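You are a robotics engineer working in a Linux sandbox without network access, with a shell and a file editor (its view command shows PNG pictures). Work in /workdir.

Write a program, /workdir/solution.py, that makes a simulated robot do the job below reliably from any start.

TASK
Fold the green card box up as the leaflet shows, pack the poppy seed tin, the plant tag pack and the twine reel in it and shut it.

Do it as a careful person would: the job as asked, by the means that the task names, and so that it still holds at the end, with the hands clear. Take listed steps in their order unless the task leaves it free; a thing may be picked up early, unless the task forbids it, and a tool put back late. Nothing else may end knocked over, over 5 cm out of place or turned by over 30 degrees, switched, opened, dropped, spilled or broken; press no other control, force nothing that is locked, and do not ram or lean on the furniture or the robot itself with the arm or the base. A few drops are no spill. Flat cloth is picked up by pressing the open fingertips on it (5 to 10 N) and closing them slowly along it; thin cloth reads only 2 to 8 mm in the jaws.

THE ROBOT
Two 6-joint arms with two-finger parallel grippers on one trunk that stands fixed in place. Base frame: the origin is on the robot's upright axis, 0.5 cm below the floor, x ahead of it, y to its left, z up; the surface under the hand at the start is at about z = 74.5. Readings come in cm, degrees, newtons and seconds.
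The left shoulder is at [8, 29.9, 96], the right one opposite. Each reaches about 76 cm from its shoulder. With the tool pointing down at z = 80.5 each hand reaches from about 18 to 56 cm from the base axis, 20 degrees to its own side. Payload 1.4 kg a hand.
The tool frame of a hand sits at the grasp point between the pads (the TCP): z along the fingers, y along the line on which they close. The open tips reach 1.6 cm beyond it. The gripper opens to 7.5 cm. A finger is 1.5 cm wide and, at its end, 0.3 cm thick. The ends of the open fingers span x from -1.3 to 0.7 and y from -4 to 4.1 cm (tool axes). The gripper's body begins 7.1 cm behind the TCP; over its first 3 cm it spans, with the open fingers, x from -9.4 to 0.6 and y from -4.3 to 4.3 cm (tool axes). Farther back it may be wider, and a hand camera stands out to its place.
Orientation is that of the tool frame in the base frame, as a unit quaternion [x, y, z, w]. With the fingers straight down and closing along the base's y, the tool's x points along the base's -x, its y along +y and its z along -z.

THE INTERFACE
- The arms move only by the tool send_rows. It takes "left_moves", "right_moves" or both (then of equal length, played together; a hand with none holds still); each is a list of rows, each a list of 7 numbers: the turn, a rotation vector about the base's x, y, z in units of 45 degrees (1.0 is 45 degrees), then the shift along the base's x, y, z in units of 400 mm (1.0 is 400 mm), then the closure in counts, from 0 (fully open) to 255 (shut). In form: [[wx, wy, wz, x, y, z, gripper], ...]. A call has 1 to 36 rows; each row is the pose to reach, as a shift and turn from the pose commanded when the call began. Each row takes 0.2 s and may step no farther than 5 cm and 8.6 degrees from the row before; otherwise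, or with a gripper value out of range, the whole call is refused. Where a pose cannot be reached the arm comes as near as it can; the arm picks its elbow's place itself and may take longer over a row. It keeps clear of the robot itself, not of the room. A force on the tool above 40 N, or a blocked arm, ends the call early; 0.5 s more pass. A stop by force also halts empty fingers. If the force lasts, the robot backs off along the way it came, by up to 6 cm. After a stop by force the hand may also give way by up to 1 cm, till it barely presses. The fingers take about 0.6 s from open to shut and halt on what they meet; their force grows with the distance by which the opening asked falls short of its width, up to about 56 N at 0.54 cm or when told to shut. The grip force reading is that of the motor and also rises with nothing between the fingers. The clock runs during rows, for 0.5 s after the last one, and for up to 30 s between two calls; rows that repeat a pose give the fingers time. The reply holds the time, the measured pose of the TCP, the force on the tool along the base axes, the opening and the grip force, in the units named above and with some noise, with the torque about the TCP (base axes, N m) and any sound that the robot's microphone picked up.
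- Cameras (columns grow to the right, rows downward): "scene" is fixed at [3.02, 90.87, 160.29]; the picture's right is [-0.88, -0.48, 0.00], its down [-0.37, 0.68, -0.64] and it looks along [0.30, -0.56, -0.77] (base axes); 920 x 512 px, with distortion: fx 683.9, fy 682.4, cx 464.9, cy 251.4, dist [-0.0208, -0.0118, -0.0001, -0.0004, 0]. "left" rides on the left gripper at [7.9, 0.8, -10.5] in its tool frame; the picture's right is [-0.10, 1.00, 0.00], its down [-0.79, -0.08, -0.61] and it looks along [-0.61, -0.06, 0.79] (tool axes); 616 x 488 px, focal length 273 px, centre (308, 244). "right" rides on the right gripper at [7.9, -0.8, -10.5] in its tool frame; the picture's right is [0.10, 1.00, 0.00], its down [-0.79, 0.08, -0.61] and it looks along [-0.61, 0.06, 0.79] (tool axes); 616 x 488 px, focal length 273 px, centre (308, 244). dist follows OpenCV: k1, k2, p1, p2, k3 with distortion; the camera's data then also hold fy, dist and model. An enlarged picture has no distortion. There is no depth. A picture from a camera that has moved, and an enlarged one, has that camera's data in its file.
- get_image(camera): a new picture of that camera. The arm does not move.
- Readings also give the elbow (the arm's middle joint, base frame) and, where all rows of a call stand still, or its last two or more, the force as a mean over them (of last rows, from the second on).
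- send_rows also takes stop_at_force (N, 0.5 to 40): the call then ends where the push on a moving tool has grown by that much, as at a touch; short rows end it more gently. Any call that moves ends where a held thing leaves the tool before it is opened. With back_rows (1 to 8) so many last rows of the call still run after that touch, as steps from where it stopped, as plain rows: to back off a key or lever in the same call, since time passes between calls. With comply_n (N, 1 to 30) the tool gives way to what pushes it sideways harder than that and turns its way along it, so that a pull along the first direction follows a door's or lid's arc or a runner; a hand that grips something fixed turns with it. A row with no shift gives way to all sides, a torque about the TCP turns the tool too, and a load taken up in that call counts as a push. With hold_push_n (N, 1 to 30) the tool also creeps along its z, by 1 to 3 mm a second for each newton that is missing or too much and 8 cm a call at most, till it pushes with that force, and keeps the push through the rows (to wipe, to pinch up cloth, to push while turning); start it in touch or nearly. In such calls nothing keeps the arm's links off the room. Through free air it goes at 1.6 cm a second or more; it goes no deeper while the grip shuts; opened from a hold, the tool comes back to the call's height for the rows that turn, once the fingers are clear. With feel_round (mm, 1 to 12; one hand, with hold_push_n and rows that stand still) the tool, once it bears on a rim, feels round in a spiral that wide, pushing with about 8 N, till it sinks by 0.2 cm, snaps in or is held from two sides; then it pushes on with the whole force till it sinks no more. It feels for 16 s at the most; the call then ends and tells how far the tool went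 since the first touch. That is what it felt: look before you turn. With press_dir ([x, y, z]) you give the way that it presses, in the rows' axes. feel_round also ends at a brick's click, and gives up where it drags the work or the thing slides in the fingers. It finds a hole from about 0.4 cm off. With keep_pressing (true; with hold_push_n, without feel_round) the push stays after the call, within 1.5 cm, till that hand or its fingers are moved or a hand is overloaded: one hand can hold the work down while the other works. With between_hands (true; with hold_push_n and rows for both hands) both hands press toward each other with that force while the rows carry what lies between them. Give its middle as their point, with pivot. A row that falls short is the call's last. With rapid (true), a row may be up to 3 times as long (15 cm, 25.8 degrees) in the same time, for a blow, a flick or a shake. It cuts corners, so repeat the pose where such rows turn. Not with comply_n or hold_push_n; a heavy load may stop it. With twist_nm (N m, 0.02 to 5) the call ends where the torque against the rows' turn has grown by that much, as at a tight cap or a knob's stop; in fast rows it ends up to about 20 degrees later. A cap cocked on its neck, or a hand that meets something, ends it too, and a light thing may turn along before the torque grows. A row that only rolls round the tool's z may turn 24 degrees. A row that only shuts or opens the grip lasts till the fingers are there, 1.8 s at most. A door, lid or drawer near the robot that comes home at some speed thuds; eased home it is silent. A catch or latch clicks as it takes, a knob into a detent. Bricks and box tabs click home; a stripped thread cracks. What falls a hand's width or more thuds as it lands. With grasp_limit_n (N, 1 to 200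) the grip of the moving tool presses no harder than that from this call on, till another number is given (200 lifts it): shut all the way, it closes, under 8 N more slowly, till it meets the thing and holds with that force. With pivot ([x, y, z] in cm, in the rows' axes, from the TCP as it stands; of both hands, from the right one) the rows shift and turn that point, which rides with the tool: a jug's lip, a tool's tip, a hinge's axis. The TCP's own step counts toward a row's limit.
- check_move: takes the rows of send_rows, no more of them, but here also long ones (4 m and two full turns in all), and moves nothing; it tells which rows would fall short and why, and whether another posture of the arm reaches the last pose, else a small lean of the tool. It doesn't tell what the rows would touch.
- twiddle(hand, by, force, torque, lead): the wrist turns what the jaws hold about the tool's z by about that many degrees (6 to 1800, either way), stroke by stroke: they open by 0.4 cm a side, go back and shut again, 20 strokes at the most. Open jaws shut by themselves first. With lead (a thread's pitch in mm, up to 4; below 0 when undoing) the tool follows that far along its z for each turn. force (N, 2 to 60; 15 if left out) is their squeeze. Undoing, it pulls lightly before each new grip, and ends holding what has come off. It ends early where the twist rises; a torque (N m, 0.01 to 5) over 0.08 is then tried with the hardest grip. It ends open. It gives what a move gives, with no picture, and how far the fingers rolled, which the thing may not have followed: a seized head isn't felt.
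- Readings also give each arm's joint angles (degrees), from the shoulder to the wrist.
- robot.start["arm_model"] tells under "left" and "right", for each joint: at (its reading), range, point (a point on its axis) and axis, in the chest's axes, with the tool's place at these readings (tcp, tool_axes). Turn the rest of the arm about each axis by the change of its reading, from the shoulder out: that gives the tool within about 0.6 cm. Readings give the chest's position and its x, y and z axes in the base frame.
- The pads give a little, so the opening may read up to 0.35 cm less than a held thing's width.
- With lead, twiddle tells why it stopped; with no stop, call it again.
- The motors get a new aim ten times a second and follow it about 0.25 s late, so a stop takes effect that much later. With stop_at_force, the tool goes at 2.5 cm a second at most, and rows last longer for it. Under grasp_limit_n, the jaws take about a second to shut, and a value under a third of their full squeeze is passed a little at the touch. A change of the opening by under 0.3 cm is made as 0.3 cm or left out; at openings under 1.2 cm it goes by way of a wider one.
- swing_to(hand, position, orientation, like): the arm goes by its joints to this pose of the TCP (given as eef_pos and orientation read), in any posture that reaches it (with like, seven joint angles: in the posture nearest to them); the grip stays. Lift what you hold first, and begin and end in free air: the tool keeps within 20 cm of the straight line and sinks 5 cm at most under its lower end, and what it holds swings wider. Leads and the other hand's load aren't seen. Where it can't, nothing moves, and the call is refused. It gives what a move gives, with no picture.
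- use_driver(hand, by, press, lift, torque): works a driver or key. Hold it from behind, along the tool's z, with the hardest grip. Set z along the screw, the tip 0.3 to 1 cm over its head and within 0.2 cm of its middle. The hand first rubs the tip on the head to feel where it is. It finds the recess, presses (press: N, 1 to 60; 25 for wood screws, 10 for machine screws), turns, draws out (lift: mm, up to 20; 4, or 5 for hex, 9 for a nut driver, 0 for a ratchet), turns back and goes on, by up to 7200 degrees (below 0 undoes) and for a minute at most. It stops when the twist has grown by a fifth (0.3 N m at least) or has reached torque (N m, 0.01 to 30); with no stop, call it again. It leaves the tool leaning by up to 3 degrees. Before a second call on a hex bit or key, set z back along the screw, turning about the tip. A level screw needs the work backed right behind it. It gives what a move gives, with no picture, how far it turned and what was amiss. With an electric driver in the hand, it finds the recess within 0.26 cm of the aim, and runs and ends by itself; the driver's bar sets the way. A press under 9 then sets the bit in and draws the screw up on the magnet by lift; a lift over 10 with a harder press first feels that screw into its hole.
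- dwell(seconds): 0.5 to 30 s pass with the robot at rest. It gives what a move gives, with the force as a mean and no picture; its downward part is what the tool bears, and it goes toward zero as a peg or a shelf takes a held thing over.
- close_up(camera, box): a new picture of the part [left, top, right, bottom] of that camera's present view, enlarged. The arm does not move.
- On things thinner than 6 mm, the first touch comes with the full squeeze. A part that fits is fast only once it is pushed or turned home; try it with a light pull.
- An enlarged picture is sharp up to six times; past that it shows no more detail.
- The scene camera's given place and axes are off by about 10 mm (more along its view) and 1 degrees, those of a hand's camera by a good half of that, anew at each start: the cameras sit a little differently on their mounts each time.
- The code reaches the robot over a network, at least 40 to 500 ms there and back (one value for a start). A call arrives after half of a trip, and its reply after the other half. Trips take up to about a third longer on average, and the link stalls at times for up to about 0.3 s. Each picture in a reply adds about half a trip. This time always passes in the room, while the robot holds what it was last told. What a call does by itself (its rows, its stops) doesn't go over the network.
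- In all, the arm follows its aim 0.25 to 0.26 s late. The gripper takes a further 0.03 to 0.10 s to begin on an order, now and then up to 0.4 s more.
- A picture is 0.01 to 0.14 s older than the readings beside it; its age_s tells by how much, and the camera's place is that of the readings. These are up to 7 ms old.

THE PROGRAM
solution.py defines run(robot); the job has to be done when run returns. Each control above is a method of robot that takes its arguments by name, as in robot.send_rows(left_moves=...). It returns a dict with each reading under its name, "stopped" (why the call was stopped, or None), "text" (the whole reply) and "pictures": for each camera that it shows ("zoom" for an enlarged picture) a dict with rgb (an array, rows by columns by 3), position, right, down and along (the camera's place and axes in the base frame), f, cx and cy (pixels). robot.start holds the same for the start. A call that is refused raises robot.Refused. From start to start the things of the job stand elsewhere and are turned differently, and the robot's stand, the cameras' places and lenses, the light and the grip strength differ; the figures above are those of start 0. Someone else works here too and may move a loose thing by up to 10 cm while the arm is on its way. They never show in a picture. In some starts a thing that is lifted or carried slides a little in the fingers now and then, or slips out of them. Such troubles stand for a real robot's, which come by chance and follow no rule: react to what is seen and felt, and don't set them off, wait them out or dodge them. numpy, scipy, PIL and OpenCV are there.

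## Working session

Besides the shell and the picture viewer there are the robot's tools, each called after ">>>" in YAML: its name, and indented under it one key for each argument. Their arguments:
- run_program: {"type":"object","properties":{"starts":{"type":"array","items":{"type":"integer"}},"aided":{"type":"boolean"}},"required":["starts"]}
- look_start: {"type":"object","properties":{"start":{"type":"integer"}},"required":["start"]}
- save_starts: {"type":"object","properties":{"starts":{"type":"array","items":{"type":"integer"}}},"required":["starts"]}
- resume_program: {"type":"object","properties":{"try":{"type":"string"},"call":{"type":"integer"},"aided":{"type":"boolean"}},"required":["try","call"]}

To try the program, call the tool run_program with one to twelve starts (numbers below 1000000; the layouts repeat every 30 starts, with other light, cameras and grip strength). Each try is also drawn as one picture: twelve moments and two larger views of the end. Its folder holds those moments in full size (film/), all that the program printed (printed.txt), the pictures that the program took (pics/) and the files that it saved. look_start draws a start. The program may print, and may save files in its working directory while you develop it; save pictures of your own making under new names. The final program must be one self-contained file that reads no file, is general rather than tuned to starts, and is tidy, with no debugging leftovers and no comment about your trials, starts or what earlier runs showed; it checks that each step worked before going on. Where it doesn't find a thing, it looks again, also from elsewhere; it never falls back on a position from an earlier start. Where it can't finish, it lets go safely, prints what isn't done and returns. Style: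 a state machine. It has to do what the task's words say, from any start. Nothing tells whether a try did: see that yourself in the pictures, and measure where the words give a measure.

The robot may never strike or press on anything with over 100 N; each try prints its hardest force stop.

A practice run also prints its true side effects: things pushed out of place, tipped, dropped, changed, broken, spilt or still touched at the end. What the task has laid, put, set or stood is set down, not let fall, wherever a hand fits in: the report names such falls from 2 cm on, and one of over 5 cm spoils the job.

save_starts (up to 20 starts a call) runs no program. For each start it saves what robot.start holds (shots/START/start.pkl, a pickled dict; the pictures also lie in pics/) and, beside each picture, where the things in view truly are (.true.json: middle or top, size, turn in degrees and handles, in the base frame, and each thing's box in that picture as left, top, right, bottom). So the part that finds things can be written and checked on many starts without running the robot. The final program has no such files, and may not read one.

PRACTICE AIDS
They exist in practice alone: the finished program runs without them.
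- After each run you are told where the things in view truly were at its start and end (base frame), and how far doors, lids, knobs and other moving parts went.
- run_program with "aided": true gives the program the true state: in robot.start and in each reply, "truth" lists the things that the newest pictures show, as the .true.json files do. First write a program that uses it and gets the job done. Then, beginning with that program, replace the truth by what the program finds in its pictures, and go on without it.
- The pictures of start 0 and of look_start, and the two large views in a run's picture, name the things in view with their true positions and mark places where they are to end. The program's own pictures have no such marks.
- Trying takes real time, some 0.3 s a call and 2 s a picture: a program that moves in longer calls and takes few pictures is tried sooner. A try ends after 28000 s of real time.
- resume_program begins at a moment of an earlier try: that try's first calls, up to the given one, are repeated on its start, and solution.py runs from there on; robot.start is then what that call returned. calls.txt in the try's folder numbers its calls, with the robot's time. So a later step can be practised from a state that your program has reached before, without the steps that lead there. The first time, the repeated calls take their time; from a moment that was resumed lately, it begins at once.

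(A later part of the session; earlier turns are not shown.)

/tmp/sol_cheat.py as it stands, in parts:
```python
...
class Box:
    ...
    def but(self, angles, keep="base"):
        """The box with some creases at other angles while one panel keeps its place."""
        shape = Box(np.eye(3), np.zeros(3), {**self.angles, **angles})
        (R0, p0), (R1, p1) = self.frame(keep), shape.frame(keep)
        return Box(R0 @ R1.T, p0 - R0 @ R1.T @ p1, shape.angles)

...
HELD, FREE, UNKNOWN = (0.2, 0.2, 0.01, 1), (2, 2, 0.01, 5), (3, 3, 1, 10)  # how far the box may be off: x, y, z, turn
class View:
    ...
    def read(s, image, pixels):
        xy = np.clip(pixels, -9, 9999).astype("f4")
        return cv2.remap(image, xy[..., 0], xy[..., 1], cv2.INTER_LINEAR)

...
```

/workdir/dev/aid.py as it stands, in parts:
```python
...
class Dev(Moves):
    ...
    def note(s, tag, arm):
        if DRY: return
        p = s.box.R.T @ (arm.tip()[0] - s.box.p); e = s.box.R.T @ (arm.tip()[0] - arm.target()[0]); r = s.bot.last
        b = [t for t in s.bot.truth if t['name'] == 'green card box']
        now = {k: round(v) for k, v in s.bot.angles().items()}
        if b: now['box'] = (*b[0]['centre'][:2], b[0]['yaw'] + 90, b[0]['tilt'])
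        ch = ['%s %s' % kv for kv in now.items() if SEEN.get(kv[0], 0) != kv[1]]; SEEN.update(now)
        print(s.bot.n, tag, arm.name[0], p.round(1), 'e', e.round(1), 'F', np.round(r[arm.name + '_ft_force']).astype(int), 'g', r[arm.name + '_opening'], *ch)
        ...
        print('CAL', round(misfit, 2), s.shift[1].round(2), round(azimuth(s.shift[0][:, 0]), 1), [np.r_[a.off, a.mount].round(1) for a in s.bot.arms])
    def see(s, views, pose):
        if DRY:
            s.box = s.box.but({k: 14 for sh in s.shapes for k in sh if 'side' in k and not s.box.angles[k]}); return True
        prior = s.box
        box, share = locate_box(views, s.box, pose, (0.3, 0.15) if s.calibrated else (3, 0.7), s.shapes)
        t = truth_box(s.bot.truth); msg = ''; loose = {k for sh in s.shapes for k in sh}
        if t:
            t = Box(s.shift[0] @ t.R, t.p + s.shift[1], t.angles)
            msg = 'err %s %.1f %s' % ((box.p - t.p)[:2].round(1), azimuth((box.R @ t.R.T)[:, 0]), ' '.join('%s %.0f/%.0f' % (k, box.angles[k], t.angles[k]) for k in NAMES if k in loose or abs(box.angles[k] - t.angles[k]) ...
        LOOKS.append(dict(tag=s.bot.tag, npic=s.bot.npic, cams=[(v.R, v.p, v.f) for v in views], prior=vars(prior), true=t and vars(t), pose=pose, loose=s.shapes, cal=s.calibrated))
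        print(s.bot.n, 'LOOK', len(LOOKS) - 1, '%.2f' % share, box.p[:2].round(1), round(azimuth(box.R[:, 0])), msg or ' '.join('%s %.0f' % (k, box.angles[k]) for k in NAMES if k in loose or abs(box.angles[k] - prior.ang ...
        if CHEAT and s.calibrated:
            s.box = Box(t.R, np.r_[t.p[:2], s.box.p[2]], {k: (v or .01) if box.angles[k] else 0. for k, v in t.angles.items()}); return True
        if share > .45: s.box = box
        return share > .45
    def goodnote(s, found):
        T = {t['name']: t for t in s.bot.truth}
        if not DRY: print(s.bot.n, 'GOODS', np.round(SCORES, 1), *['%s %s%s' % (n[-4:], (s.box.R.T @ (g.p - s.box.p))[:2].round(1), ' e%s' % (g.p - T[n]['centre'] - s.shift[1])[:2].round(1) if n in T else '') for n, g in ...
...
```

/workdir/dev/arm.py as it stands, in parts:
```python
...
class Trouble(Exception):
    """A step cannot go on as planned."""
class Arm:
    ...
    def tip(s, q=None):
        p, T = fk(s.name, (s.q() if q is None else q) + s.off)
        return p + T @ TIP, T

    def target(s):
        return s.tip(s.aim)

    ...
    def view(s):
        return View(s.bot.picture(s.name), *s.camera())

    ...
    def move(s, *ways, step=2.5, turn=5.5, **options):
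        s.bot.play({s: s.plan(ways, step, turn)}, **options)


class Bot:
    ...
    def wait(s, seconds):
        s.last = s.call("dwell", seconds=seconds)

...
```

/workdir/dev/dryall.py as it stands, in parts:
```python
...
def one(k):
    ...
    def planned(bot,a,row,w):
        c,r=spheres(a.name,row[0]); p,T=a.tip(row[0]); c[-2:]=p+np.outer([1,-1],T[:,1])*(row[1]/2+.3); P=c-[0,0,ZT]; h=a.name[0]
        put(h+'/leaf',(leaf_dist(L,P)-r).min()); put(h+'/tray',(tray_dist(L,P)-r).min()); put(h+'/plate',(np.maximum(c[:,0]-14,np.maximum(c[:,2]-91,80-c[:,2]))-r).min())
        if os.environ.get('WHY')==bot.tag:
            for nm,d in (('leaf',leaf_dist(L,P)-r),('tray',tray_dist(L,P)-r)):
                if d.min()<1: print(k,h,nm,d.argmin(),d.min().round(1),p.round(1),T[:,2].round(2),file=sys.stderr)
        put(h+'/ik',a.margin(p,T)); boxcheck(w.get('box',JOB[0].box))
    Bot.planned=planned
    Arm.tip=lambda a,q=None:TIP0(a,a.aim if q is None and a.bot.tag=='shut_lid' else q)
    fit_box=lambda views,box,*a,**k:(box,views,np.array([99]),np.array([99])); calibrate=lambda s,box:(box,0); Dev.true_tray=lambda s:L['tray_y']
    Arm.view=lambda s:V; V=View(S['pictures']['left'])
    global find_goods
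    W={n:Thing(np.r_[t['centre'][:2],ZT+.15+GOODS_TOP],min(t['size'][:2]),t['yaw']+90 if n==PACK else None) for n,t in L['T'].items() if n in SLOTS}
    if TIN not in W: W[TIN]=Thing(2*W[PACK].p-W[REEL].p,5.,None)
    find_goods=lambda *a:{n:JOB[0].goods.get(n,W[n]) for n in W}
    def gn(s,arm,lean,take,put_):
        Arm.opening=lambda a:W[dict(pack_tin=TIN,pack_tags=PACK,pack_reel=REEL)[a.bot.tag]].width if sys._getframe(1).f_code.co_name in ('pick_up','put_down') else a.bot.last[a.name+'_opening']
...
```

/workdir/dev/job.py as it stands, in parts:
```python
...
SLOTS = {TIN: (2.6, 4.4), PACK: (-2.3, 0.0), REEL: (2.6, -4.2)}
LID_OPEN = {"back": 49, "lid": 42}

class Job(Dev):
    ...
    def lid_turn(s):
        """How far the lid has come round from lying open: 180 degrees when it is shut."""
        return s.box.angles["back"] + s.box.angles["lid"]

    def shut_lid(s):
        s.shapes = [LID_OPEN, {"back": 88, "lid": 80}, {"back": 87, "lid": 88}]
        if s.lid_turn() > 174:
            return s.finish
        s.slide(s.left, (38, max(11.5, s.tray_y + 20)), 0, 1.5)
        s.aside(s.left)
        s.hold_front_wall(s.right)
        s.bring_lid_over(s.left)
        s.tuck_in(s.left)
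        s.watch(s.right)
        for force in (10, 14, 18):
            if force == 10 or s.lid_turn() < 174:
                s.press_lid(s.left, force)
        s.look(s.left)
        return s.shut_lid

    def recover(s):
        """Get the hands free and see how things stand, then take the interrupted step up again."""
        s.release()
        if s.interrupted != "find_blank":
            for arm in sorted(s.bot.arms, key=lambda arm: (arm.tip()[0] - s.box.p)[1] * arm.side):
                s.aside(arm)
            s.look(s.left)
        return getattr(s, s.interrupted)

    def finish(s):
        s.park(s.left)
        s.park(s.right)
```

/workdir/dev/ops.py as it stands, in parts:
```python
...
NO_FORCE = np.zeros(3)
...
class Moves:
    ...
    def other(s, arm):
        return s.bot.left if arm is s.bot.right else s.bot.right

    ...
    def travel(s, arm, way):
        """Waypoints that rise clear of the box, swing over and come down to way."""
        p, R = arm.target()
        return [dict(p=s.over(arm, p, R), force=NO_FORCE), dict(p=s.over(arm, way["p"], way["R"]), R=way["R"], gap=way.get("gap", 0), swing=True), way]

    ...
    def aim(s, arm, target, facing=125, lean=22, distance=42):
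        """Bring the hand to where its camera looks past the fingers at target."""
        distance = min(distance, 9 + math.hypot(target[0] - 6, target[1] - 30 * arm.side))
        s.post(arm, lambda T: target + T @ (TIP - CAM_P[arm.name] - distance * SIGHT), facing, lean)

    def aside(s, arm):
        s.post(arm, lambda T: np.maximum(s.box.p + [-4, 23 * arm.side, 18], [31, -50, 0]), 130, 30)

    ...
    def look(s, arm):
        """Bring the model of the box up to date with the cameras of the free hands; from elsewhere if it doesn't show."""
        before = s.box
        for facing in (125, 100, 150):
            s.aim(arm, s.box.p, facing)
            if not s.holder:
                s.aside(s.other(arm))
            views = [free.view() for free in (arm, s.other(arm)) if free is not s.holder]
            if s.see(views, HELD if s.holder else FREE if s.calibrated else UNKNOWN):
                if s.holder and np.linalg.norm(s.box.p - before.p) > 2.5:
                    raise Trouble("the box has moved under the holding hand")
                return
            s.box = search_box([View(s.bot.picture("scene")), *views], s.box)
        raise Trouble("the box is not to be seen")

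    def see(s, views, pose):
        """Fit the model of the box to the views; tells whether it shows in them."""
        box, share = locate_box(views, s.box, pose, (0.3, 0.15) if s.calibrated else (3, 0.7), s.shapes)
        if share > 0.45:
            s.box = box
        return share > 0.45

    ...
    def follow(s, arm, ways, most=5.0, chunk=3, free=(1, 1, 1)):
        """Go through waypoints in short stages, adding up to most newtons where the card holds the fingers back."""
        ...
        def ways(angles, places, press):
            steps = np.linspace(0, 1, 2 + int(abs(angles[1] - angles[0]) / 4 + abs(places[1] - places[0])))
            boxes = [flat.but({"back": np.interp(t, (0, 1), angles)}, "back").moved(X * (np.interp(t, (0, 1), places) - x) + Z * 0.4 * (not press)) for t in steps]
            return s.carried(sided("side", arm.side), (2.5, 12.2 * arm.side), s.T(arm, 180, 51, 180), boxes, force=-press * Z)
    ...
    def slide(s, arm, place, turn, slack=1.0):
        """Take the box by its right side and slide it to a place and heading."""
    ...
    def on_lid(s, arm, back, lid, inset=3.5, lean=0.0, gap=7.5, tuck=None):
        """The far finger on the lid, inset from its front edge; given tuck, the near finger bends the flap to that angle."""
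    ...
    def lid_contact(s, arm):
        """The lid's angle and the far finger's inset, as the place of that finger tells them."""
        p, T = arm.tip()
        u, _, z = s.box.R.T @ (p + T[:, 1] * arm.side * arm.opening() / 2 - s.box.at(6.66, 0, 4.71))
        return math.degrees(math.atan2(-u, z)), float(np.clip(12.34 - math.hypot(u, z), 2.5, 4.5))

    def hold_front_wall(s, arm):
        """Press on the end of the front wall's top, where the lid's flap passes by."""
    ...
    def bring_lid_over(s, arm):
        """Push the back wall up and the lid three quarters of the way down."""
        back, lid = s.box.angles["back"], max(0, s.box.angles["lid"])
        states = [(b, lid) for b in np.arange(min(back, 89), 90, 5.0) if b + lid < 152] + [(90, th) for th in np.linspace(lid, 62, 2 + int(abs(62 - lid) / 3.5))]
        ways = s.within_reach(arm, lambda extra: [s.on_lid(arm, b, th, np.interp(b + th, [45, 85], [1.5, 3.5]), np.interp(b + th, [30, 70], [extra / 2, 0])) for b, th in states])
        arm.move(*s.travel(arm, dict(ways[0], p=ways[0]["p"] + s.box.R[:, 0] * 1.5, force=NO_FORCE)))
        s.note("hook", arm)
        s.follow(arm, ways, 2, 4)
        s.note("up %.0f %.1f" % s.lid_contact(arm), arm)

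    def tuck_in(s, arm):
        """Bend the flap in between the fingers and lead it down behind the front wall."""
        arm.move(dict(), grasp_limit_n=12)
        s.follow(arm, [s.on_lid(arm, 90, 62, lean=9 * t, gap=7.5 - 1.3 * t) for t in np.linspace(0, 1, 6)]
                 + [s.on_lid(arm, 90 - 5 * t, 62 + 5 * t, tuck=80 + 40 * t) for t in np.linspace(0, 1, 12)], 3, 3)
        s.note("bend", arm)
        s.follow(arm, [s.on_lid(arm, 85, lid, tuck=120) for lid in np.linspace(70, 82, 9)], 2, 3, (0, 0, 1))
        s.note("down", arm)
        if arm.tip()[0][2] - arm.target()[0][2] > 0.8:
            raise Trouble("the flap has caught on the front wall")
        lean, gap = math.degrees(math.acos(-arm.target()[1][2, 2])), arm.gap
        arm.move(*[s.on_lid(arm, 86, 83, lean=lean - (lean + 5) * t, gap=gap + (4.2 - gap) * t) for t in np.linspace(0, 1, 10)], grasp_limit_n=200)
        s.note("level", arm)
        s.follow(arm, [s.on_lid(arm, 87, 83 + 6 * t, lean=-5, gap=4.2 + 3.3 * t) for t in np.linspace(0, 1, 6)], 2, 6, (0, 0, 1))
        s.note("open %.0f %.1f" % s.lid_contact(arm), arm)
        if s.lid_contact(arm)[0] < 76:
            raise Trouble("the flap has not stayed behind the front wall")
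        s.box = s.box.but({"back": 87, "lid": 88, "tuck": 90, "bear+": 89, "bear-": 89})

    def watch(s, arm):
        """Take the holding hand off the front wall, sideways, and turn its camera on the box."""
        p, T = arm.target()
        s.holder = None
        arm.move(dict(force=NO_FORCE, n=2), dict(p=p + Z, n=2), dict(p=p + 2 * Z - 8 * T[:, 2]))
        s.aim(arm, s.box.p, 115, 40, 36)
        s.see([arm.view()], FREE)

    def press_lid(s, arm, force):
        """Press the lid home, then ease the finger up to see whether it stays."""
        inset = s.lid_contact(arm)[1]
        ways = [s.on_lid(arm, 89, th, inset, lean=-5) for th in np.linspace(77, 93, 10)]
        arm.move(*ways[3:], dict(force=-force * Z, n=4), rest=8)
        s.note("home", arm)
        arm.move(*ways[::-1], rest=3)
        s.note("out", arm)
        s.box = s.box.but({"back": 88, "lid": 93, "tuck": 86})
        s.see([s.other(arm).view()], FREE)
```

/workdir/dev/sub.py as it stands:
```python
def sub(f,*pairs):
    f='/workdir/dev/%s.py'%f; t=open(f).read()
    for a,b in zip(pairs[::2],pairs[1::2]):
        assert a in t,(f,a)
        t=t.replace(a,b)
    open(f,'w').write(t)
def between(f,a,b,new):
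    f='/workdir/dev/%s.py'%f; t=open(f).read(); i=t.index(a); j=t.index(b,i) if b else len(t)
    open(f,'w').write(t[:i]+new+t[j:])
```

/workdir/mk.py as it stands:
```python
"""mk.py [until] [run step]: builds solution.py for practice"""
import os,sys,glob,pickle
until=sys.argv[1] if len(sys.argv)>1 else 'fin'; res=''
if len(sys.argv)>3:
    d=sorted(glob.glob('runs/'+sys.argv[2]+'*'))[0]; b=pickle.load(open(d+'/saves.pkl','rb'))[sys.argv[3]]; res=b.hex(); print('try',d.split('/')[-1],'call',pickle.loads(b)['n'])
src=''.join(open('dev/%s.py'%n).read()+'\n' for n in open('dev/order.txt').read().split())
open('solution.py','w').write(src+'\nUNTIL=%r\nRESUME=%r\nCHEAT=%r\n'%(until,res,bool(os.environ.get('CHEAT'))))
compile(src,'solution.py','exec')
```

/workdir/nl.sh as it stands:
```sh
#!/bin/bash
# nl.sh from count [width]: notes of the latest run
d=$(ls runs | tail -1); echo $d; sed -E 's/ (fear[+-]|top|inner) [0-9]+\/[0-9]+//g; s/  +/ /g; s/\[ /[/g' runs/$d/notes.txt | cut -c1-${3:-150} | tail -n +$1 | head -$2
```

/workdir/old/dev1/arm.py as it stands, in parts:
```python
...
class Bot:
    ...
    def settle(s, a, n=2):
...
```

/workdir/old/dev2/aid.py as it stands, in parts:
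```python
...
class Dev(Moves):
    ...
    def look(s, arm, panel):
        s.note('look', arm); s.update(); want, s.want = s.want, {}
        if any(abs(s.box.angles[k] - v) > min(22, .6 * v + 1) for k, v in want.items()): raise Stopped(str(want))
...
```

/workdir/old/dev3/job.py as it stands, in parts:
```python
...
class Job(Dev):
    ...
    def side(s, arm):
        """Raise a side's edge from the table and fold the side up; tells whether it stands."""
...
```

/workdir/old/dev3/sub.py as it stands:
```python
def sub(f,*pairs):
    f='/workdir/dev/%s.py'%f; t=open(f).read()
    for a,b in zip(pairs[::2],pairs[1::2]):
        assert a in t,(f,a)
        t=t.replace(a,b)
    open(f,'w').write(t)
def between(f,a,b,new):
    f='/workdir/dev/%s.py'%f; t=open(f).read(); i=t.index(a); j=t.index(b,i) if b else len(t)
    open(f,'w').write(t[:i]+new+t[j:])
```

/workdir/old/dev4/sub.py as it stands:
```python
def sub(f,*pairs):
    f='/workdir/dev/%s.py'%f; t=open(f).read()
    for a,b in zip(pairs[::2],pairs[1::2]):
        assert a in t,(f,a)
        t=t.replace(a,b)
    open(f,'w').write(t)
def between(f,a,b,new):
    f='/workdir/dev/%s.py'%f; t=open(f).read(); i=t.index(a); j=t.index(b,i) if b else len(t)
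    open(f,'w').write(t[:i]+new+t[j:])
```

View /workdir/m.png

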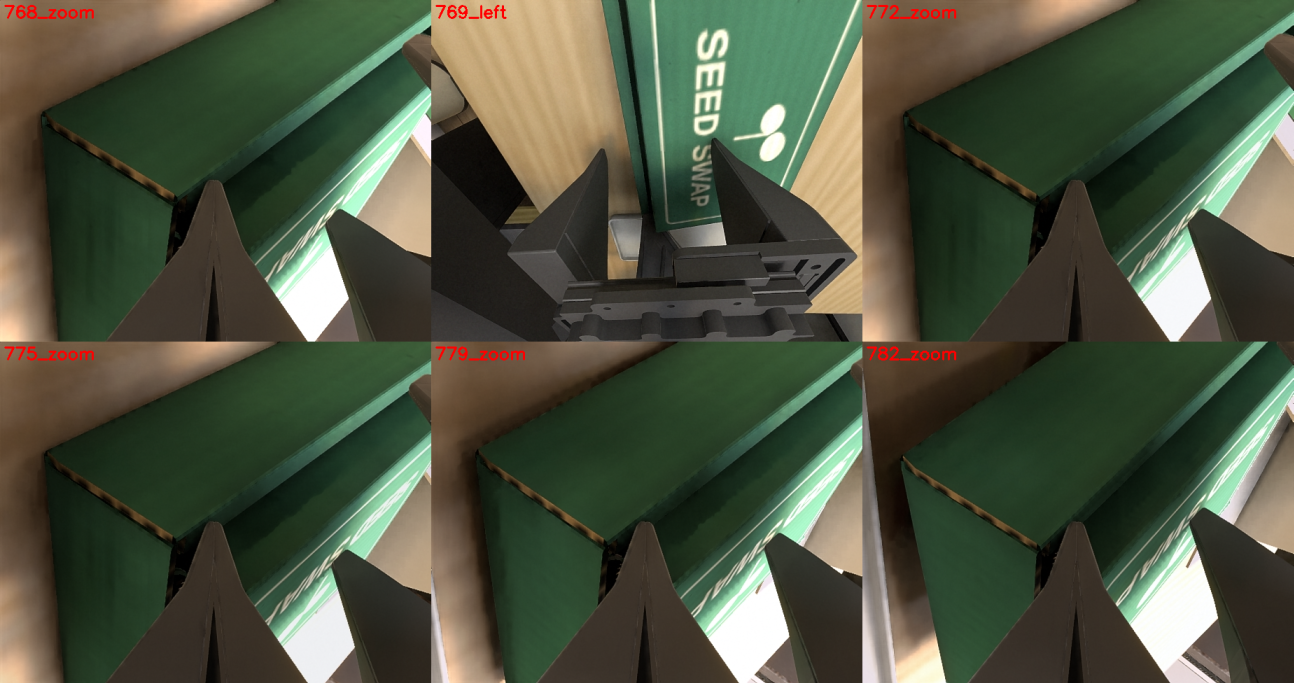

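```bash
cd /workdir; cat > /tmp/e.py <<'EOF'
from sub import *
between('ops', '    def tuck_in(', '    def press_lid(', '''    def tuck_in(s, arm):
        """Bend the flap in between the fingers and lead it down behind the front wall; if it catches, lift it again."""
        near = [s.on_lid(arm, 90, 62, lean=9 * t, gap=7.5 - 1.3 * t) for t in np.linspace(0, 1, 6)]
        bend = [s.on_lid(arm, 90 - 5 * t, 62 + 5 * t, tuck=80 + 40 * t) for t in np.linspace(0, 1, 12)]
        down = [s.on_lid(arm, 85, lid, tuck=120) for lid in np.linspace(70, 81, 9)]
        arm.move(dict(), grasp_limit_n=12)
        s.follow(arm, near + bend, 3, 3)
        s.note("bend", arm)
        s.follow(arm, down, 2, 3, (0, 0, 1))
        s.note("down", arm)
        entered = arm.tip()[0][2] - arm.target()[0][2] < 0.45
        if not entered:
            arm.move(*(near + bend + down)[::-1])
        return entered

    def leave_front_wall(s, arm):
        p, T = arm.target()
        s.holder, forward = None, -s.box.R[:, 0]
        arm.move(dict(force=NO_FORCE, n=2), dict(p=p + 0.4 * Z), dict(p=p + 0.5 * Z + forward - T[:, 2], n=2), dict(p=p + Z + 1.5 * forward - 8 * T[:, 2]))
        s.note("off", arm)

    def free_flap(s, arm):
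        """Draw the near finger out from between the flap and the wall while the far one keeps the lid down."""
        lean, gap = math.degrees(math.acos(-arm.target()[1][2, 2])), arm.gap
        arm.move(*[s.on_lid(arm, 86, 82 + 4 * t, lean=lean - (lean + 5) * t, gap=gap + (4.4 - gap) * min(1, 2 * t)) for t in np.linspace(0, 1, 10)], grasp_limit_n=200)
        s.note("level", arm)
        s.follow(arm, [s.on_lid(arm, 87, 86 + 3 * t, lean=-5, gap=4.4 + 3.1 * t) for t in np.linspace(0, 1, 6)], 2, 6, (0, 0, 1))
        s.note("open %.0f %.1f" % s.lid_contact(arm), arm)
        if s.lid_contact(arm)[0] < 79:
            raise Trouble("the flap has not stayed behind the front wall")
        s.box = s.box.but({"back": 87, "lid": 90, "tuck": 88, "bear+": 89, "bear-": 89})

    def watch(s, arm):
        """Turn the camera of the free hand on the box from the side."""
        s.aim(arm, s.box.p, 115, 40, 36)
        s.see([arm.view()], FREE)

''')
sub('ops', '''        s.note("up %.0f %.1f" % s.lid_contact(arm), arm)
''', '''        s.note("up %.0f %.1f" % s.lid_contact(arm), arm)
        s.box = ways[-1]["box"]
''', '''        s.see([s.other(arm).view()], FREE)
''', '''        s.watch(s.other(arm))
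''')
sub('job', '''        s.tuck_in(s.left)
        s.watch(s.right)
''', '''        return s.tuck_flap

    def tuck_flap(s):
        if not s.holder:
            s.hold_front_wall(s.right)
        entered = s.tuck_in(s.left)
        s.leave_front_wall(s.right)
        if entered:
            s.free_flap(s.left)
        s.watch(s.right)
        if s.lid_turn() < (165 if entered else 140):
            raise Trouble("the lid has got away from the fingers")
        return s.press_home if entered else s.tuck_flap

    def press_home(s):
''', '''        return getattr(s, s.interrupted)''', '''        return s.shut_lid if s.interrupted in ("tuck_flap", "press_home") else getattr(s, s.interrupted)''')
sub('dryall', "a.bot.tag=='shut_lid'", "a.bot.tag in('shut_lid','tuck_flap','press_home')")
EOF
cd dev; PYTHONPATH=. python3 /tmp/e.py; cd ..; python3 mk.py recover 084_start20 shut_lid
```

```text
try 084_start20 call 662
```

>>> resume_program:
  try: "084_start20"
  call: 662
  aided: true

```text
start 20: the program ran to its end; ended at 897 s after 53 calls; force stops 0; side effects: swap box lid is still touched; picture: runs/090_start20/film.png
truly, at the start (base frame, cm): green card box middle [42.8, 18.6, 73.5], turned -98.0 degrees; poppy seed tin middle [27.1, -8.0, 74.7], turned -91.0 degrees; green card box inside top [43.0, 18.6, 73.7], turned -98.0 degrees; plant tag pack middle [35.6, -8.2, 74.6], turned -87.0 degrees; twine reel middle [44.1, -8.4, 74.8], turned -91.0 degrees; goods tray middle [35.6, -8.2, 74.0], turned -91.0 degrees; green card box inner wall middle [28.6, 20.6, 73.5], turned to 0.0 degrees (shut 90.0, open 0.0); green card box wall top middle [31.2, 20.2, 73.5], turned to -0.0 degrees (shut 90.0, open 0.0); green card box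 front wall middle [33.9, 19.9, 73.5], turned to -0.0 degrees (shut 90.0, open 0.0); green card box right front ear middle [32.0, 8.0, 73.5], turned to -0.0 degrees (shut 90.0, open 0.0); green card box right side middle [41.2, 6.7, 73.5], turned to 0.0 degrees (shut 90.0, open 0.0); green card box left front ear middle [35.3, 31.8, 73.5], turned to -0.0 degrees (shut 90.0, open 0.0); green card box right back ear middle [50.1, 5.5, 73.5], turned to 0.0 degrees (shut 90.0, open 0.0); green card box left side middle [44.5, 30.5, 73.5], turned to 0.0 degrees (shut 90.0, open 0.0); green card box back wall middle [51.8, 17.4, 73.5], turned to -0.0 degrees (shut 90.0, open 0.0); green card box right lid wing middle [59.0, 5.4, 73.5], turned to 0.0 degrees (shut 90.0, open 0.0)
truly, at the end (base frame, cm): green card box middle [39.2, 11.3, 73.5], turned -91.0 degrees; poppy seed tin middle [41.7, 15.6, 74.6], turned 11.0 degrees; green card box inside top [39.4, 11.3, 73.7], turned -91.0 degrees; plant tag pack middle [36.9, 11.4, 74.5], turned -91.0 degrees; twine reel middle [43.0, 6.6, 74.7], turned -179.0 degrees; green card box wall top middle [32.9, 11.4, 78.2], turned to 92.2 degrees (shut 90.0, open 0.0); green card box inner wall middle [33.3, 11.4, 75.9], turned to 86.9 degrees (shut 90.0, open 0.0); green card box front wall middle [32.5, 11.4, 75.9], turned to 89.4 degrees (shut 90.0, open 0.0); green card box lid flap middle [33.6, 11.4, 75.6], turned to 87.4 degrees (shut 90.0, open 0.0); green card box lid middle [39.7, 11.3, 77.9], turned to 92.8 degrees (shut 90.0, open 0.0); green card box right front ear middle [32.8, 4.6, 75.9], turned to 89.6 degrees (shut 90.0, open 0.0); green card box left lid wing middle [39.6, 20.4, 76.1], turned to 92.8 degrees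 (shut 90.0, open 0.0); green card box right lid wing middle [39.4, 2.1, 76.1], turned to 90.4 degrees (shut 90.0, open 0.0); green card box left side middle [39.3, 21.0, 75.9], turned to 89.8 degrees (shut 90.0, open 0.0); green card box right side middle [39.1, 1.6, 75.9], turned to 89.8 degrees (shut 90.0, open 0.0); green card box back wall middle [45.9, 11.2, 75.9], turned to 90.3 degrees (shut 90.0, open 0.0)
truly, parts that move: green card box inner wall turns from 90 (shut) to 0 (open) degrees: 0 at the start, 0 to 86.9 on the way, 86.9 at the end; green card box wall top turns from 90 (shut) to 0 (open) degrees: -0 at the start, -0 to 92.2 on the way, 92.2 at the end; green card box front wall turns from 90 (shut) to 0 (open) degrees: -0 at the start, -0 to 89.4 on the way, 89.4 at the end; green card box right front ear turns from 90 (shut) to 0 (open) degrees: -0 at the start, -0 to 89.6 on the way, 89.6 at the end; green card box right side turns from 90 (shut) to 0 (open) degrees: 0 at the start, 0 to 89.8 on the way, 89.8 at the end; green card box left front ear turns from 90 (shut) to 0 (open) degrees: -0 at the start, -0 to -0 on the way, -0 at the end; green card box right back ear turns from 90 (shut) to 0 (open) degrees: 0 at the start, 0 to 90.1 on the way, 90.1 at the end; green card box left side turns from 90 (shut) to 0 (open) degrees: 0 at the start, 0 to 89.8 on the way, 89.8 at the end
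END {'recover': 1} recover
```

```bash
cd /workdir; ./nl.sh 4 30
```

```text
090_start20
686 up 57 4.1 l [-4. 0.7 9.1] e [0.8 0.2 0.1] F [2 -1 2] g 7.51 bear- 90 side+ 90 back 90 lid 58 box (38.7, 11.4, 0.0, 0)
== tuck_flap 1 686 t 874.4
700 bend l [-2. 0.4 8.4] e [0.2 -0.1 0.3] F [0 -1 0] g 3.56 back 84 wing- 91 lid 68 tuck 126 box (38.7, 11.4, -1.0, 0)
706 down l [-2.8 0.5 5.5] e [-0. -0. -0.2] F [-2 0 5] g 3.58 back 86 wing- 90 wing+ 93 lid 82 tuck 127
708 off r [-8.1 -14.4 10.7] e [0.7 -0. -0. ] F [2 1 -2] g 0.0 tuck 126 box (38.9, 11.5, 0.0, 0)
710 level l [-4. 0.2 5.1] e [-0. -0.3 -1.2] F [-3 2 1] g 4.54 back 88 lid 94 tuck 86 box (38.7, 11.2, -1.0, 0)
712 open 90 3.9 l [-5.5 0.1 5. ] e [0.2 -0.4 -0.8] F [4 -1 3] g 7.51 back 90 lid 93 tuck 87 box (39.2, 11.3, -1.0, 0)
715 LOOK 0 0.53 [38.4 12.3] 0 err [0. 0.5] -0.2 back 86/90 lid 59/93
FAIL tuck_flap 715 Trouble('the lid has got away from the fingers')
== recover 1 715 t 897.0
END {'recover': 1} recover
```

```bash
cd /workdir; cat dev/see.py
```

```text
# ---------------------------------------------------------------- seeing the box

HELD, FREE, UNKNOWN = (0.2, 0.2, 0.01, 1), (2, 2, 0.01, 5), (3, 3, 1, 10)  # how far the box may be off: x, y, z, turn


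class View:
    """A picture with its camera's axes R (right, down, along) and place p."""

    def __init__(s, pic, R=None, p=None):
        s.rgb, s.f, s.centre = pic["rgb"], pic["f"], np.array([pic["cx"], pic["cy"]]) - 0.5
        s.R = np.array([pic["right"], pic["down"], pic["along"]], float).T if R is None else R
        s.p = np.array(pic["position"], float) if p is None else p
        if "dist" in pic:
            lens, plain = (np.array([[s.f, 0, s.centre[0]], [0, fy, s.centre[1]], [0, 0, 1]]) for fy in (pic["fy"], s.f))
            s.rgb = cv2.undistort(np.ascontiguousarray(s.rgb), lens, np.array(pic["dist"], float), None, plain)
        red, green, _ = cv2.split(cv2.GaussianBlur(s.rgb.astype("f4"), (0, 0), 0.8))
        s.excess, s.light = green - red, green + red + 20

    def pixels(s, points):
        d = (points - s.p) @ s.R
        return d[..., :2] / np.maximum(d[..., 2:], 0.1) * s.f + s.centre

    def read(s, image, pixels):
        xy = np.clip(pixels, -9, 9999).astype("f4")
        return cv2.remap(image, xy[..., 0], xy[..., 1], cv2.INTER_LINEAR)

    def shows(s, pixels, border=4):
        return ((pixels > border) & (pixels < np.array(s.rgb.shape[1::-1]) - 1 - border)).all(-1)

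    def nudged(s, change):
        """The same picture from a camera turned about a point 14 cm ahead (degrees) and shifted."""
        view = copy.copy(s)
        view.R = rotv(np.radians(change[:3])) @ s.R
        view.p = s.p + 14 * (s.R[:, 2] - view.R[:, 2]) + change[3:]
        return view


def outline_samples():
    """Points along every panel's outline: panel, place, outward normal, and the crease there (-1 at a cut, -2 at a slit)."""
    rows = []
    for i, name in enumerate(NAMES):
        poly = np.array(PANELS[name][3])
        for a, b in zip(poly, np.roll(poly, -1, 0)):
            length = np.linalg.norm(b - a)
            normal, count = np.array([b[1] - a[1], a[0] - b[0]]) / length, int(length / 0.4)
            for t in (np.arange(count) + 0.5) / max(count, 1):
                p, crease = a + (b - a) * t, -1
                for j, other in enumerate(NAMES):
                    near, far = inside(PANELS[other][3], p + np.outer([0.05, 0.5], normal))
                    if near and (PANELS[name][0] == other or PANELS[other][0] == name):
                        crease = max(i, j)
                    elif (near or far) and crease == -1:
                        crease = -2
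                rows.append((i, [*p, 0], [*normal, 0], crease))
    return [np.array(column) for column in zip(*rows)]


EDGE_PANEL, EDGE_POINT, EDGE_NORMAL, EDGE_CREASE = outline_samples()


def visible_edges(box, view):
    """The outline points at which this view should show green card ending: their numbers, places, pixels and normals."""
    Rs, ps = map(np.array, zip(*[box.frame(name) for name in NAMES]))
    eyes = np.einsum("ki,kij->kj", view.p - ps, Rs)
    R, eye = Rs[EDGE_PANEL], eyes[EDGE_PANEL] - EDGE_POINT
    points = ps[EDGE_PANEL] + np.einsum("nij,nj->ni", R, EDGE_POINT + HALF * np.sign(eye[:, 2:]) * Z)
    normals = np.einsum("nij,nj->ni", R, EDGE_NORMAL)
    folds = np.array([box.angles[name] for name in NAMES] + [max(box.angles.values()), 180])[EDGE_CREASE]
    pixels = view.pixels(points)
    seen = (folds > 45) & ((EDGE_CREASE < 0) | (eye[:, 2] < 0)) & view.shows(pixels) & (np.abs(eye[:, 2]) > 0.08 * np.linalg.norm(eye, axis=1))
    for k, name in enumerate(NAMES):
        local = (points - ps[k]) @ Rs[k]
        behind = np.flatnonzero(seen & (local[:, 2] * np.sign(eyes[k, 2]) < -0.05) & (EDGE_PANEL != k))
        local = local[behind]
        seen[behind] &= ~inside(PANELS[name][3], (local + (eyes[k] - local) * local[:, 2:] / (local[:, 2:] - eyes[k, 2]))[:, :2])
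    points, pixels, normals = points[seen], pixels[seen], normals[seen]
    along = view.pixels(points + 0.01 * np.cross(R[seen, :, 2], normals)) - pixels
    out = along[:, ::-1] * [1, -1] / (np.linalg.norm(along, axis=1)[:, None] + 1e-9)
    out *= np.sign(((view.pixels(points + 0.01 * normals) - pixels) * out).sum(1))[:, None]
    return np.flatnonzero(seen), points, pixels, out


def face_ends(view, pixels, out, reach):
    """How far out from each pixel the green ends or changes its shade; infinite where it doesn't within reach."""
    steps = np.arange(-reach - 2.5, reach + 2.51, 0.5)
    line = pixels[:, None] + out[:, None] * steps[:, None]
    excess, light = view.read(view.excess, line), view.read(view.light, line)

    def peaks(slope, least):
        return (slope[:, 1:-1] >= np.maximum(slope[:, :-2], slope[:, 2:])) & (slope[:, 1:-1] > least)
    green, before, after, steps = excess > 0.08 * light, excess[:, 1:-9], excess[:, 8:-2], steps[5:-5]
    ends = peaks(excess[:, 2:-6] - excess[:, 6:-2], 3) & (after < 0.65 * before)
    shades = peaks(np.abs(light[:, 2:-6] - light[:, 6:-2]), 0.12 * light[:, 5:-5]) & green[:, 9:-1]
    cost = np.minimum(np.where(ends, np.clip(after / (np.abs(before) + 1), 0, 1), np.inf), np.where(shades, 0.4, np.inf))
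    cost = np.where(green[:, 1:-9] & view.shows(line[:, 5:-5]), cost + np.abs(steps) / reach, np.inf)
    return np.where(np.isfinite(cost).any(1), steps[cost.argmin(1)], np.inf)


def face_map(box, view):
    """For every second pixel of a view, the number of the panel that it should show, or -1."""
    shape = view.light[::2, ::2].shape
    faces, nearest = np.full(shape, -1), np.full(shape, np.inf)
    for k, name in enumerate(NAMES):
        R, p = box.frame(name)
        p = p + R[:, 2] * math.copysign(HALF, (view.p - p) @ R[:, 2])
        corners = view.pixels(p + np.array(PANELS[name][3]) @ R[:, :2].T)
        rows, columns = np.nonzero(cv2.fillPoly(np.zeros(shape, "u1"), [np.round(corners * 4).astype("i4")], 1, shift=3))
        rays = np.c_[(np.c_[columns, rows] * 2 - view.centre) / view.f, np.ones(len(rows))] @ view.R.T
        depth = np.abs((p - view.p) @ R[:, 2] / (rays @ R[:, 2] + 1e-9))
        nearer = depth < nearest[rows, columns]
        faces[rows[nearer], columns[nearer]], nearest[rows[nearer], columns[nearer]] = k, depth[nearer]
    return faces


def mismatch(box, views):
    """How many pixels speak against this box: green beside it, no green on it, or uneven shade within a panel."""
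    total = 0.0
    for view in views:
        faces, light = face_map(box, view), view.light[::2, ::2]
        green = view.excess[::2, ::2] > 0.08 * light
        total += (green & (faces < 0)).sum() + (~green & (faces >= 0) & (light > 90)).sum()
        for k in np.unique(faces[green & (faces >= 0)]):
            shade = np.log(light[green & (faces == k)])
            total += np.minimum(((shade - np.median(shade)) / 0.5) ** 2, 0.8).sum()
    return total


def fit_box(views, box, pose=(2, 2, 0.01, 5), creases=None, camera=(0.3, 0.15), reaches=(24, 16, 10, 6, 4, 3, 3)):
    """Fit the model's outline to the views. pose, creases and camera say how far each may be off (cm, degrees).

    Returns the box, the views with corrected cameras, and how many outline points fit and were looked for."""
    spread = np.r_[pose, [(creases or {}).get(name, 0.01) for name in NAMES], np.tile(np.repeat(camera, 3), len(views))]
    x, first = np.zeros(len(spread)), 4 + len(NAMES)

    def state():
        angles = {name: box.angles[name] + d for name, d in zip(NAMES, x[4:first])}
        return Box(rot(Z, x[3]) @ box.R, box.p + x[:3], angles), [v.nudged(c) for v, c in zip(views, x[first:].reshape(-1, 6))]
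    for reach in reaches:
        now, cameras = state()
        axes, pivots = now.creases()
        rows, errors = [np.zeros((0, len(x)))], [np.zeros(0)]
        for k, view in enumerate(cameras):
            index, points, pixels, out = visible_edges(now, view)
            if len(index) == 0:
                continue
            d = (points - view.p) @ view.R
            pull = np.c_[out, -(out * d[:, :2]).sum(1) / d[:, 2]] * view.f / d[:, 2:] @ view.R.T
            J = np.zeros((len(index), len(x)))
            J[:, :3], J[:, 3] = pull, np.radians(np.cross(points - now.p, pull)[:, 2])
            J[:, 4:first] = np.radians((np.cross(points[:, None] - pivots, pull[:, None]) * axes).sum(2)) * HANGS_ON[EDGE_PANEL[index]]
            J[:, first + 6 * k:first + 6 * k + 6] = -np.c_[np.radians(np.cross(points - view.p - 14 * view.R[:, 2], pull)), pull]
            rows.append(J)
            errors.append(face_ends(view, pixels, out, reach))
        error = np.concatenate(errors)
        J, e, step = np.vstack(rows)[np.isfinite(error)], error[np.isfinite(error)], np.zeros(len(x))
        for width in reach * np.array([1, 0.6, 0.4, 0.4]):
            weight = 1 / (1 + ((e - J @ step) / width) ** 2) ** 2 / (reach / 2) ** 2
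            step = np.linalg.solve((J.T * weight) @ J + np.diag(spread ** -2.0), (J.T * weight) @ e - x / spread ** 2)
        x = x + step
    return (*state(), (np.abs(error) < 1.6).sum(), len(error))


def search_box(views, box):
    """The shift and turn on the table at which the box's silhouette covers most green."""
    cell, corner = 0.5, np.array([-15.0, -50.0])
    grid = np.stack(np.meshgrid(np.arange(240), np.arange(300)), -1) * cell + corner
    maps = []
    for view in views:
        evidence = np.where(view.excess > 0.1 * view.light, 1.0, -1.0 * (view.light > 160)).astype("f4")
        maps.append(view.read(evidence, view.pixels(np.dstack([grid, np.full(grid.shape[:2], box.p[2])]))))
    best = -np.inf, box
    for turn in range(-180, 180, 10):
        trial, score = box.moved(turn=turn), 0
        for view, evidence in zip(views, maps):
            shape = np.zeros((141, 141), "f4")
            for name in NAMES:
                rays = np.array([trial.on(name, *c) for c in PANELS[name][3]]) - view.p
                flat = (view.p + rays * (box.p[2] - view.p[2]) / np.minimum(rays[:, 2:], -1) - box.p)[:, :2]
                cv2.fillPoly(shape, [np.round(flat / cell + 70).astype("i4")], 1)
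            score = score + cv2.matchTemplate(evidence, 1.5 * shape - 0.5 * cv2.dilate(shape, np.ones((9, 9))), cv2.TM_CCORR)
        _, top, _, place = cv2.minMaxLoc(score)
        if top > best[0]:
            best = top, trial.moved(np.r_[corner + (np.array(place) + 70) * cell - box.p[:2], 0])
    return best[1]


def locate_box(views, box, pose, camera, shapes):
    """The box as the views show it, and the share of its outline that fits.

    shapes are other crease angles to start from; the creases named in them may stand anywhere."""
    loose = [name for name in NAMES if any(name in shape for shape in shapes)]
    creases = {name: 20 if name in loose else 3 if box.angles[name] else 0.01 for name in NAMES}

    def fit(start, reaches=(24, 16, 10, 6, 4, 3, 3)):
        found, cameras, fitting, sought = fit_box(views, start, pose, creases, camera, reaches)
        return mismatch(found, cameras) - fitting + 0.4 * sought, found, cameras, fitting / max(sought, 100)

    def best(*fits):
        return min(fits, key=lambda one: one[0])
    result = best(*[fit(box.but(shape)) for shape in ({}, *shapes)])
    if result[3] < 0.65:
        pose = np.maximum(pose, FREE)
        elsewhere = best(*[fit(search_box(views, box.but(shape))) for shape in ({}, *shapes)])
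        if elsewhere[0] < result[0] - 200:
            result = elsewhere
    for name in loose:
        trials = [result[1].but({name: angle}) for angle in range(2, 150, 6)]
        result = best(result, fit(min(trials, key=lambda trial: mismatch(trial, result[2])), (6, 4, 3, 3)))
    result[1].angles.update({name: 0.0 for name in NAMES if creases[name] < 1})
    return result[1], result[3]


def finger_tips(views):
    """Pixels of the two open fingertips, which stay dark in all pictures of a hand's camera."""
    bright = np.max([cv2.GaussianBlur(view.rgb.max(2).astype("f4"), (0, 0), 0.6) for view in views], 0)
    tips = []
    for left in (207, 355):
        part = cv2.resize(bright[180:260, left:left + 50], None, fx=8, fy=8, interpolation=cv2.INTER_CUBIC)
        labels, _ = ndimage.label(part < (np.percentile(part[480:], 15) + np.median(part[:200])) / 2)
        ys, xs = np.nonzero(labels == np.bincount(labels[-8:].ravel(), minlength=2)[1:].argmax() + 1)
        tips.append([left + (xs[ys < ys.min() + 20].mean() + 0.5) / 8, 180 + (np.sort(ys)[10] + 0.5) / 8])
    return np.array(tips)
```

```bash
cd /workdir; cat > /tmp/e.py <<'EOF'
from sub import *
between('ops', '    def watch(', None, '''    def watch(s, arm):
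        """See from the side where the box stands while the other hand holds its lid."""
        angles, s.shapes = s.box.angles, []
        s.aim(arm, s.box.p, 115, 40, 36)
        s.see([arm.view()], FREE)
        s.box = s.box.but(angles)

    def press_lid(s, arm):
        """Press the lid home and keep it there while its creases settle."""
        ways = [s.on_lid(arm, 89, th, 3.0, lean=-5) for th in np.linspace(75, 93, 10)]
        if np.linalg.norm(arm.tip()[0] - ways[-1]["p"]) > 4:
            arm.move(*s.travel(arm, dict(ways[0], force=NO_FORCE)), *ways[:7])
        arm.move(*ways[7:], dict(force=-13 * Z, n=4))
        s.bot.wait(10.0)
        s.note("home", arm)
        arm.move(*[dict(w, force=NO_FORCE) for w in ways[::-1]])
        s.note("out", arm)
        s.box = s.box.but({"back": 88, "lid": 93, "tuck": 86})
''')
between('job', '    def shut_lid(', '    def recover(', '''    def shut_lid(s):
        s.shapes = LID_SHAPES
        if s.lid_turn() > 160:
            return s.finish if s.lid_turn() > 175 else s.press_home
        s.slide(s.left, (38, max(11.5, s.tray_y + 20)), 0, 1.5)
        s.aside(s.left)
        s.hold_front_wall(s.right)
        s.bring_lid_over(s.left)
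        return s.tuck_flap

    def tuck_flap(s):
        entered = s.tuck_in(s.left)
        s.leave_front_wall(s.right)
        if entered:
            s.free_flap(s.left)
            return s.press_home
        s.watch(s.right)
        s.hold_front_wall(s.right)
        return s.tuck_flap

    def press_home(s):
        s.press_lid(s.left)
        s.aside(s.right)
        s.look(s.left)
        return s.shut_lid

''')
sub('job', 'LID_OPEN = {"back": 49, "lid": 42}', 'LID_SHAPES = [{"back": 49, "lid": 42}, {"back": 88, "lid": 80}, {"back": 88, "lid": 93}]')
sub('ops', '''        angles, s.shapes = s.box.angles, []
        s.aim(arm, s.box.p, 115, 40, 36)
        s.see([arm.view()], FREE)
''', '''        angles = s.box.angles
        s.aim(arm, s.box.p, 115, 40, 36)
        s.see([arm.view()], FREE, [])
''', 'FREE if s.calibrated else UNKNOWN):', 'FREE if s.calibrated else UNKNOWN, s.shapes):', 'def see(s, views, pose):', 'def see(s, views, pose, shapes):', '(3, 0.7), s.shapes)', '(3, 0.7), shapes)')
t=open('aid.py').read(); i=t.index('    def see('); j=t.index('    def goodnote'); open('aid.py','w').write(t[:i]+t[i:j].replace('s.shapes','shapes').replace('views, pose):','views, pose, shapes):')+t[j:])
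EOF
cd dev; PYTHONPATH=. python3 /tmp/e.py; cd ..; python3 mk.py recover 084_start20 shut_lid
```

```text
try 084_start20 call 662
```

>>> resume_program:
  try: "084_start20"
  call: 662
  aided: true

```text
start 20: the program ran to its end; ended at 920 s after 65 calls; force stops 0; side effects: none; picture: runs/091_start20/film.png
truly, at the start (base frame, cm): green card box middle [42.8, 18.6, 73.5], turned -98.0 degrees; poppy seed tin middle [27.1, -8.0, 74.7], turned -91.0 degrees; green card box inside top [43.0, 18.6, 73.7], turned -98.0 degrees; plant tag pack middle [35.6, -8.2, 74.6], turned -87.0 degrees; twine reel middle [44.1, -8.4, 74.8], turned -91.0 degrees; goods tray middle [35.6, -8.2, 74.0], turned -91.0 degrees; green card box inner wall middle [28.6, 20.6, 73.5], turned to 0.0 degrees (shut 90.0, open 0.0); green card box wall top middle [31.2, 20.2, 73.5], turned to -0.0 degrees (shut 90.0, open 0.0); green card box front wall middle [33.9, 19.9, 73.5], turned to -0.0 degrees (shut 90.0, open 0.0); green card box right front ear middle [32.0, 8.0, 73.5], turned to -0.0 degrees (shut 90.0, open 0.0); green card box right side middle [41.2, 6.7, 73.5], turned to 0.0 degrees (shut 90.0, open 0.0); green card box left front ear middle [35.3, 31.8, 73.5], turned to -0.0 degrees (shut 90.0, open 0.0); green card box right back ear middle [50.1, 5.5, 73.5], turned to 0.0 degrees (shut 90.0, open 0.0); green card box left side middle [44.5, 30.5, 73.5], turned to 0.0 degrees (shut 90.0, open 0.0); green card box back wall middle [51.8, 17.4, 73.5], turned to -0.0 degrees (shut 90.0, open 0.0); green card box right lid wing middle [59.0, 5.4, 73.5], turned to 0.0 degrees (shut 90.0, open 0.0)
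truly, at the end (base frame, cm): green card box left side middle [39.1, 21.0, 75.9], turned to 89.8 degrees (shut 90.0, open 0.0); green card box left lid wing middle [39.6, 20.4, 76.1], turned to 93.0 degrees (shut 90.0, open 0.0); moisture meter middle [16.3, -60.5, 90.4], turned 89.0 degrees; green card box wall top middle [32.7, 11.4, 78.2], turned to 92.2 degrees (shut 90.0, open 0.0); green card box front wall middle [32.4, 11.4, 75.9], turned to 89.4 degrees (shut 90.0, open 0.0); green card box lid middle [39.7, 11.3, 77.9], turned to 95.4 degrees (shut 90.0, open 0.0); green card box inner wall middle [33.1, 11.4, 75.9], turned to 86.9 degrees (shut 90.0, open 0.0); green card box lid flap middle [33.5, 11.4, 75.7], turned to 84.2 degrees (shut 90.0, open 0.0); green card box back wall middle [45.8, 11.3, 75.9], turned to 87.5 degrees (shut 90.0, open 0.0); goods tray middle [39.0, -8.1, 74.0], turned -91.0 degrees; seedling tray middle [43.1, -65.4, 92.7], turned 89.0 degrees; seed box leaflet middle [56.6, 53.6, 86.6], turned -97.0 degrees; green card box right side middle [38.9, 1.7, 75.9], turned to 89.8 degrees (shut 90.0, open 0.0)
truly, parts that move: green card box inner wall turns from 90 (shut) to 0 (open) degrees: 0 at the start, 0 to 86.9 on the way, 86.9 at the end; green card box wall top turns from 90 (shut) to 0 (open) degrees: -0 at the start, -0 to 92.2 on the way, 92.2 at the end; green card box front wall turns from 90 (shut) to 0 (open) degrees: -0 at the start, -0 to 89.4 on the way, 89.4 at the end; green card box right front ear turns from 90 (shut) to 0 (open) degrees: -0 at the start, -0 to 89.6 on the way, 89.6 at the end; green card box right side turns from 90 (shut) to 0 (open) degrees: 0 at the start, 0 to 89.8 on the way, 89.8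 at the end; green card box left front ear turns from 90 (shut) to 0 (open) degrees: -0 at the start, -0 to -0 on the way, -0 at the end; green card box right back ear turns from 90 (shut) to 0 (open) degrees: 0 at the start, 0 to 90.1 on the way, 89.4 at the end; green card box left side turns from 90 (shut) to 0 (open) degrees: 0 at the start, 0 to 89.8 on the way, 89.8 at the end
END {} finish
```

```bash
cd /workdir; ./nl.sh 4 30; python3 mk.py recover 084_start2 shut_lid
```

```text
091_start20
686 up 58 4.0 l [-4.1 0.7 9. ] e [0.7 0.2 0. ] F [2 -1 2] g 7.51 bear- 90 side+ 90 back 90 lid 59 box (38.7, 11.4, 0.0, 0)
== tuck_flap 1 686 t 874.3
700 bend l [-1.9 0.5 8.4] e [0.3 -0. 0.3] F [0 -2 0] g 3.46 back 84 lid 68 tuck 128 box (38.7, 11.4, -1.0, 0)
706 down l [-2.7 0.4 5.5] e [0.1 -0.1 -0.2] F [-2 0 5] g 3.51 back 86 wing- 90 wing+ 93 lid 82 tuck 129
708 off r [-8.2 -14.4 10.7] e [0.7 0. 0. ] F [2 2 -1] g 0.0 tuck 128 box (38.8, 11.5, -1.0, 0)
710 level l [-3.9 0.3 5.1] e [0. -0.2 -1.2] F [-2 0 1] g 4.5 back 88 lid 94 tuck 86 box (38.7, 11.2, -1.0, 0)
712 open 90 4.0 l [-5.4 0.1 5. ] e [0.2 -0.4 -0.8] F [4 -1 2] g 7.47 back 90 lid 93 tuck 87 box (39.0, 11.3, -1.0, 0)
== press_home 1 712 t 893.6
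715 home l [-5.2 0.1 4.6] e [1.1 -0.4 -0.3] F [0 1 17] g 7.45 back 88 lid 96 tuck 84
717 out l [-6.1 0.4 7.3] e [-0.2 -0.1 -0.4] F [0 1 -3] g 7.45 lid 95
723 LOOK 0 0.88 [38.3 11.8] 0 err [0.1 0.1] -0.1 back 89/88 lid 94/95
== shut_lid 2 723 t 914.6
== finish 1 723 t 914.6
END {} finish
try 084_start2 call 670
```

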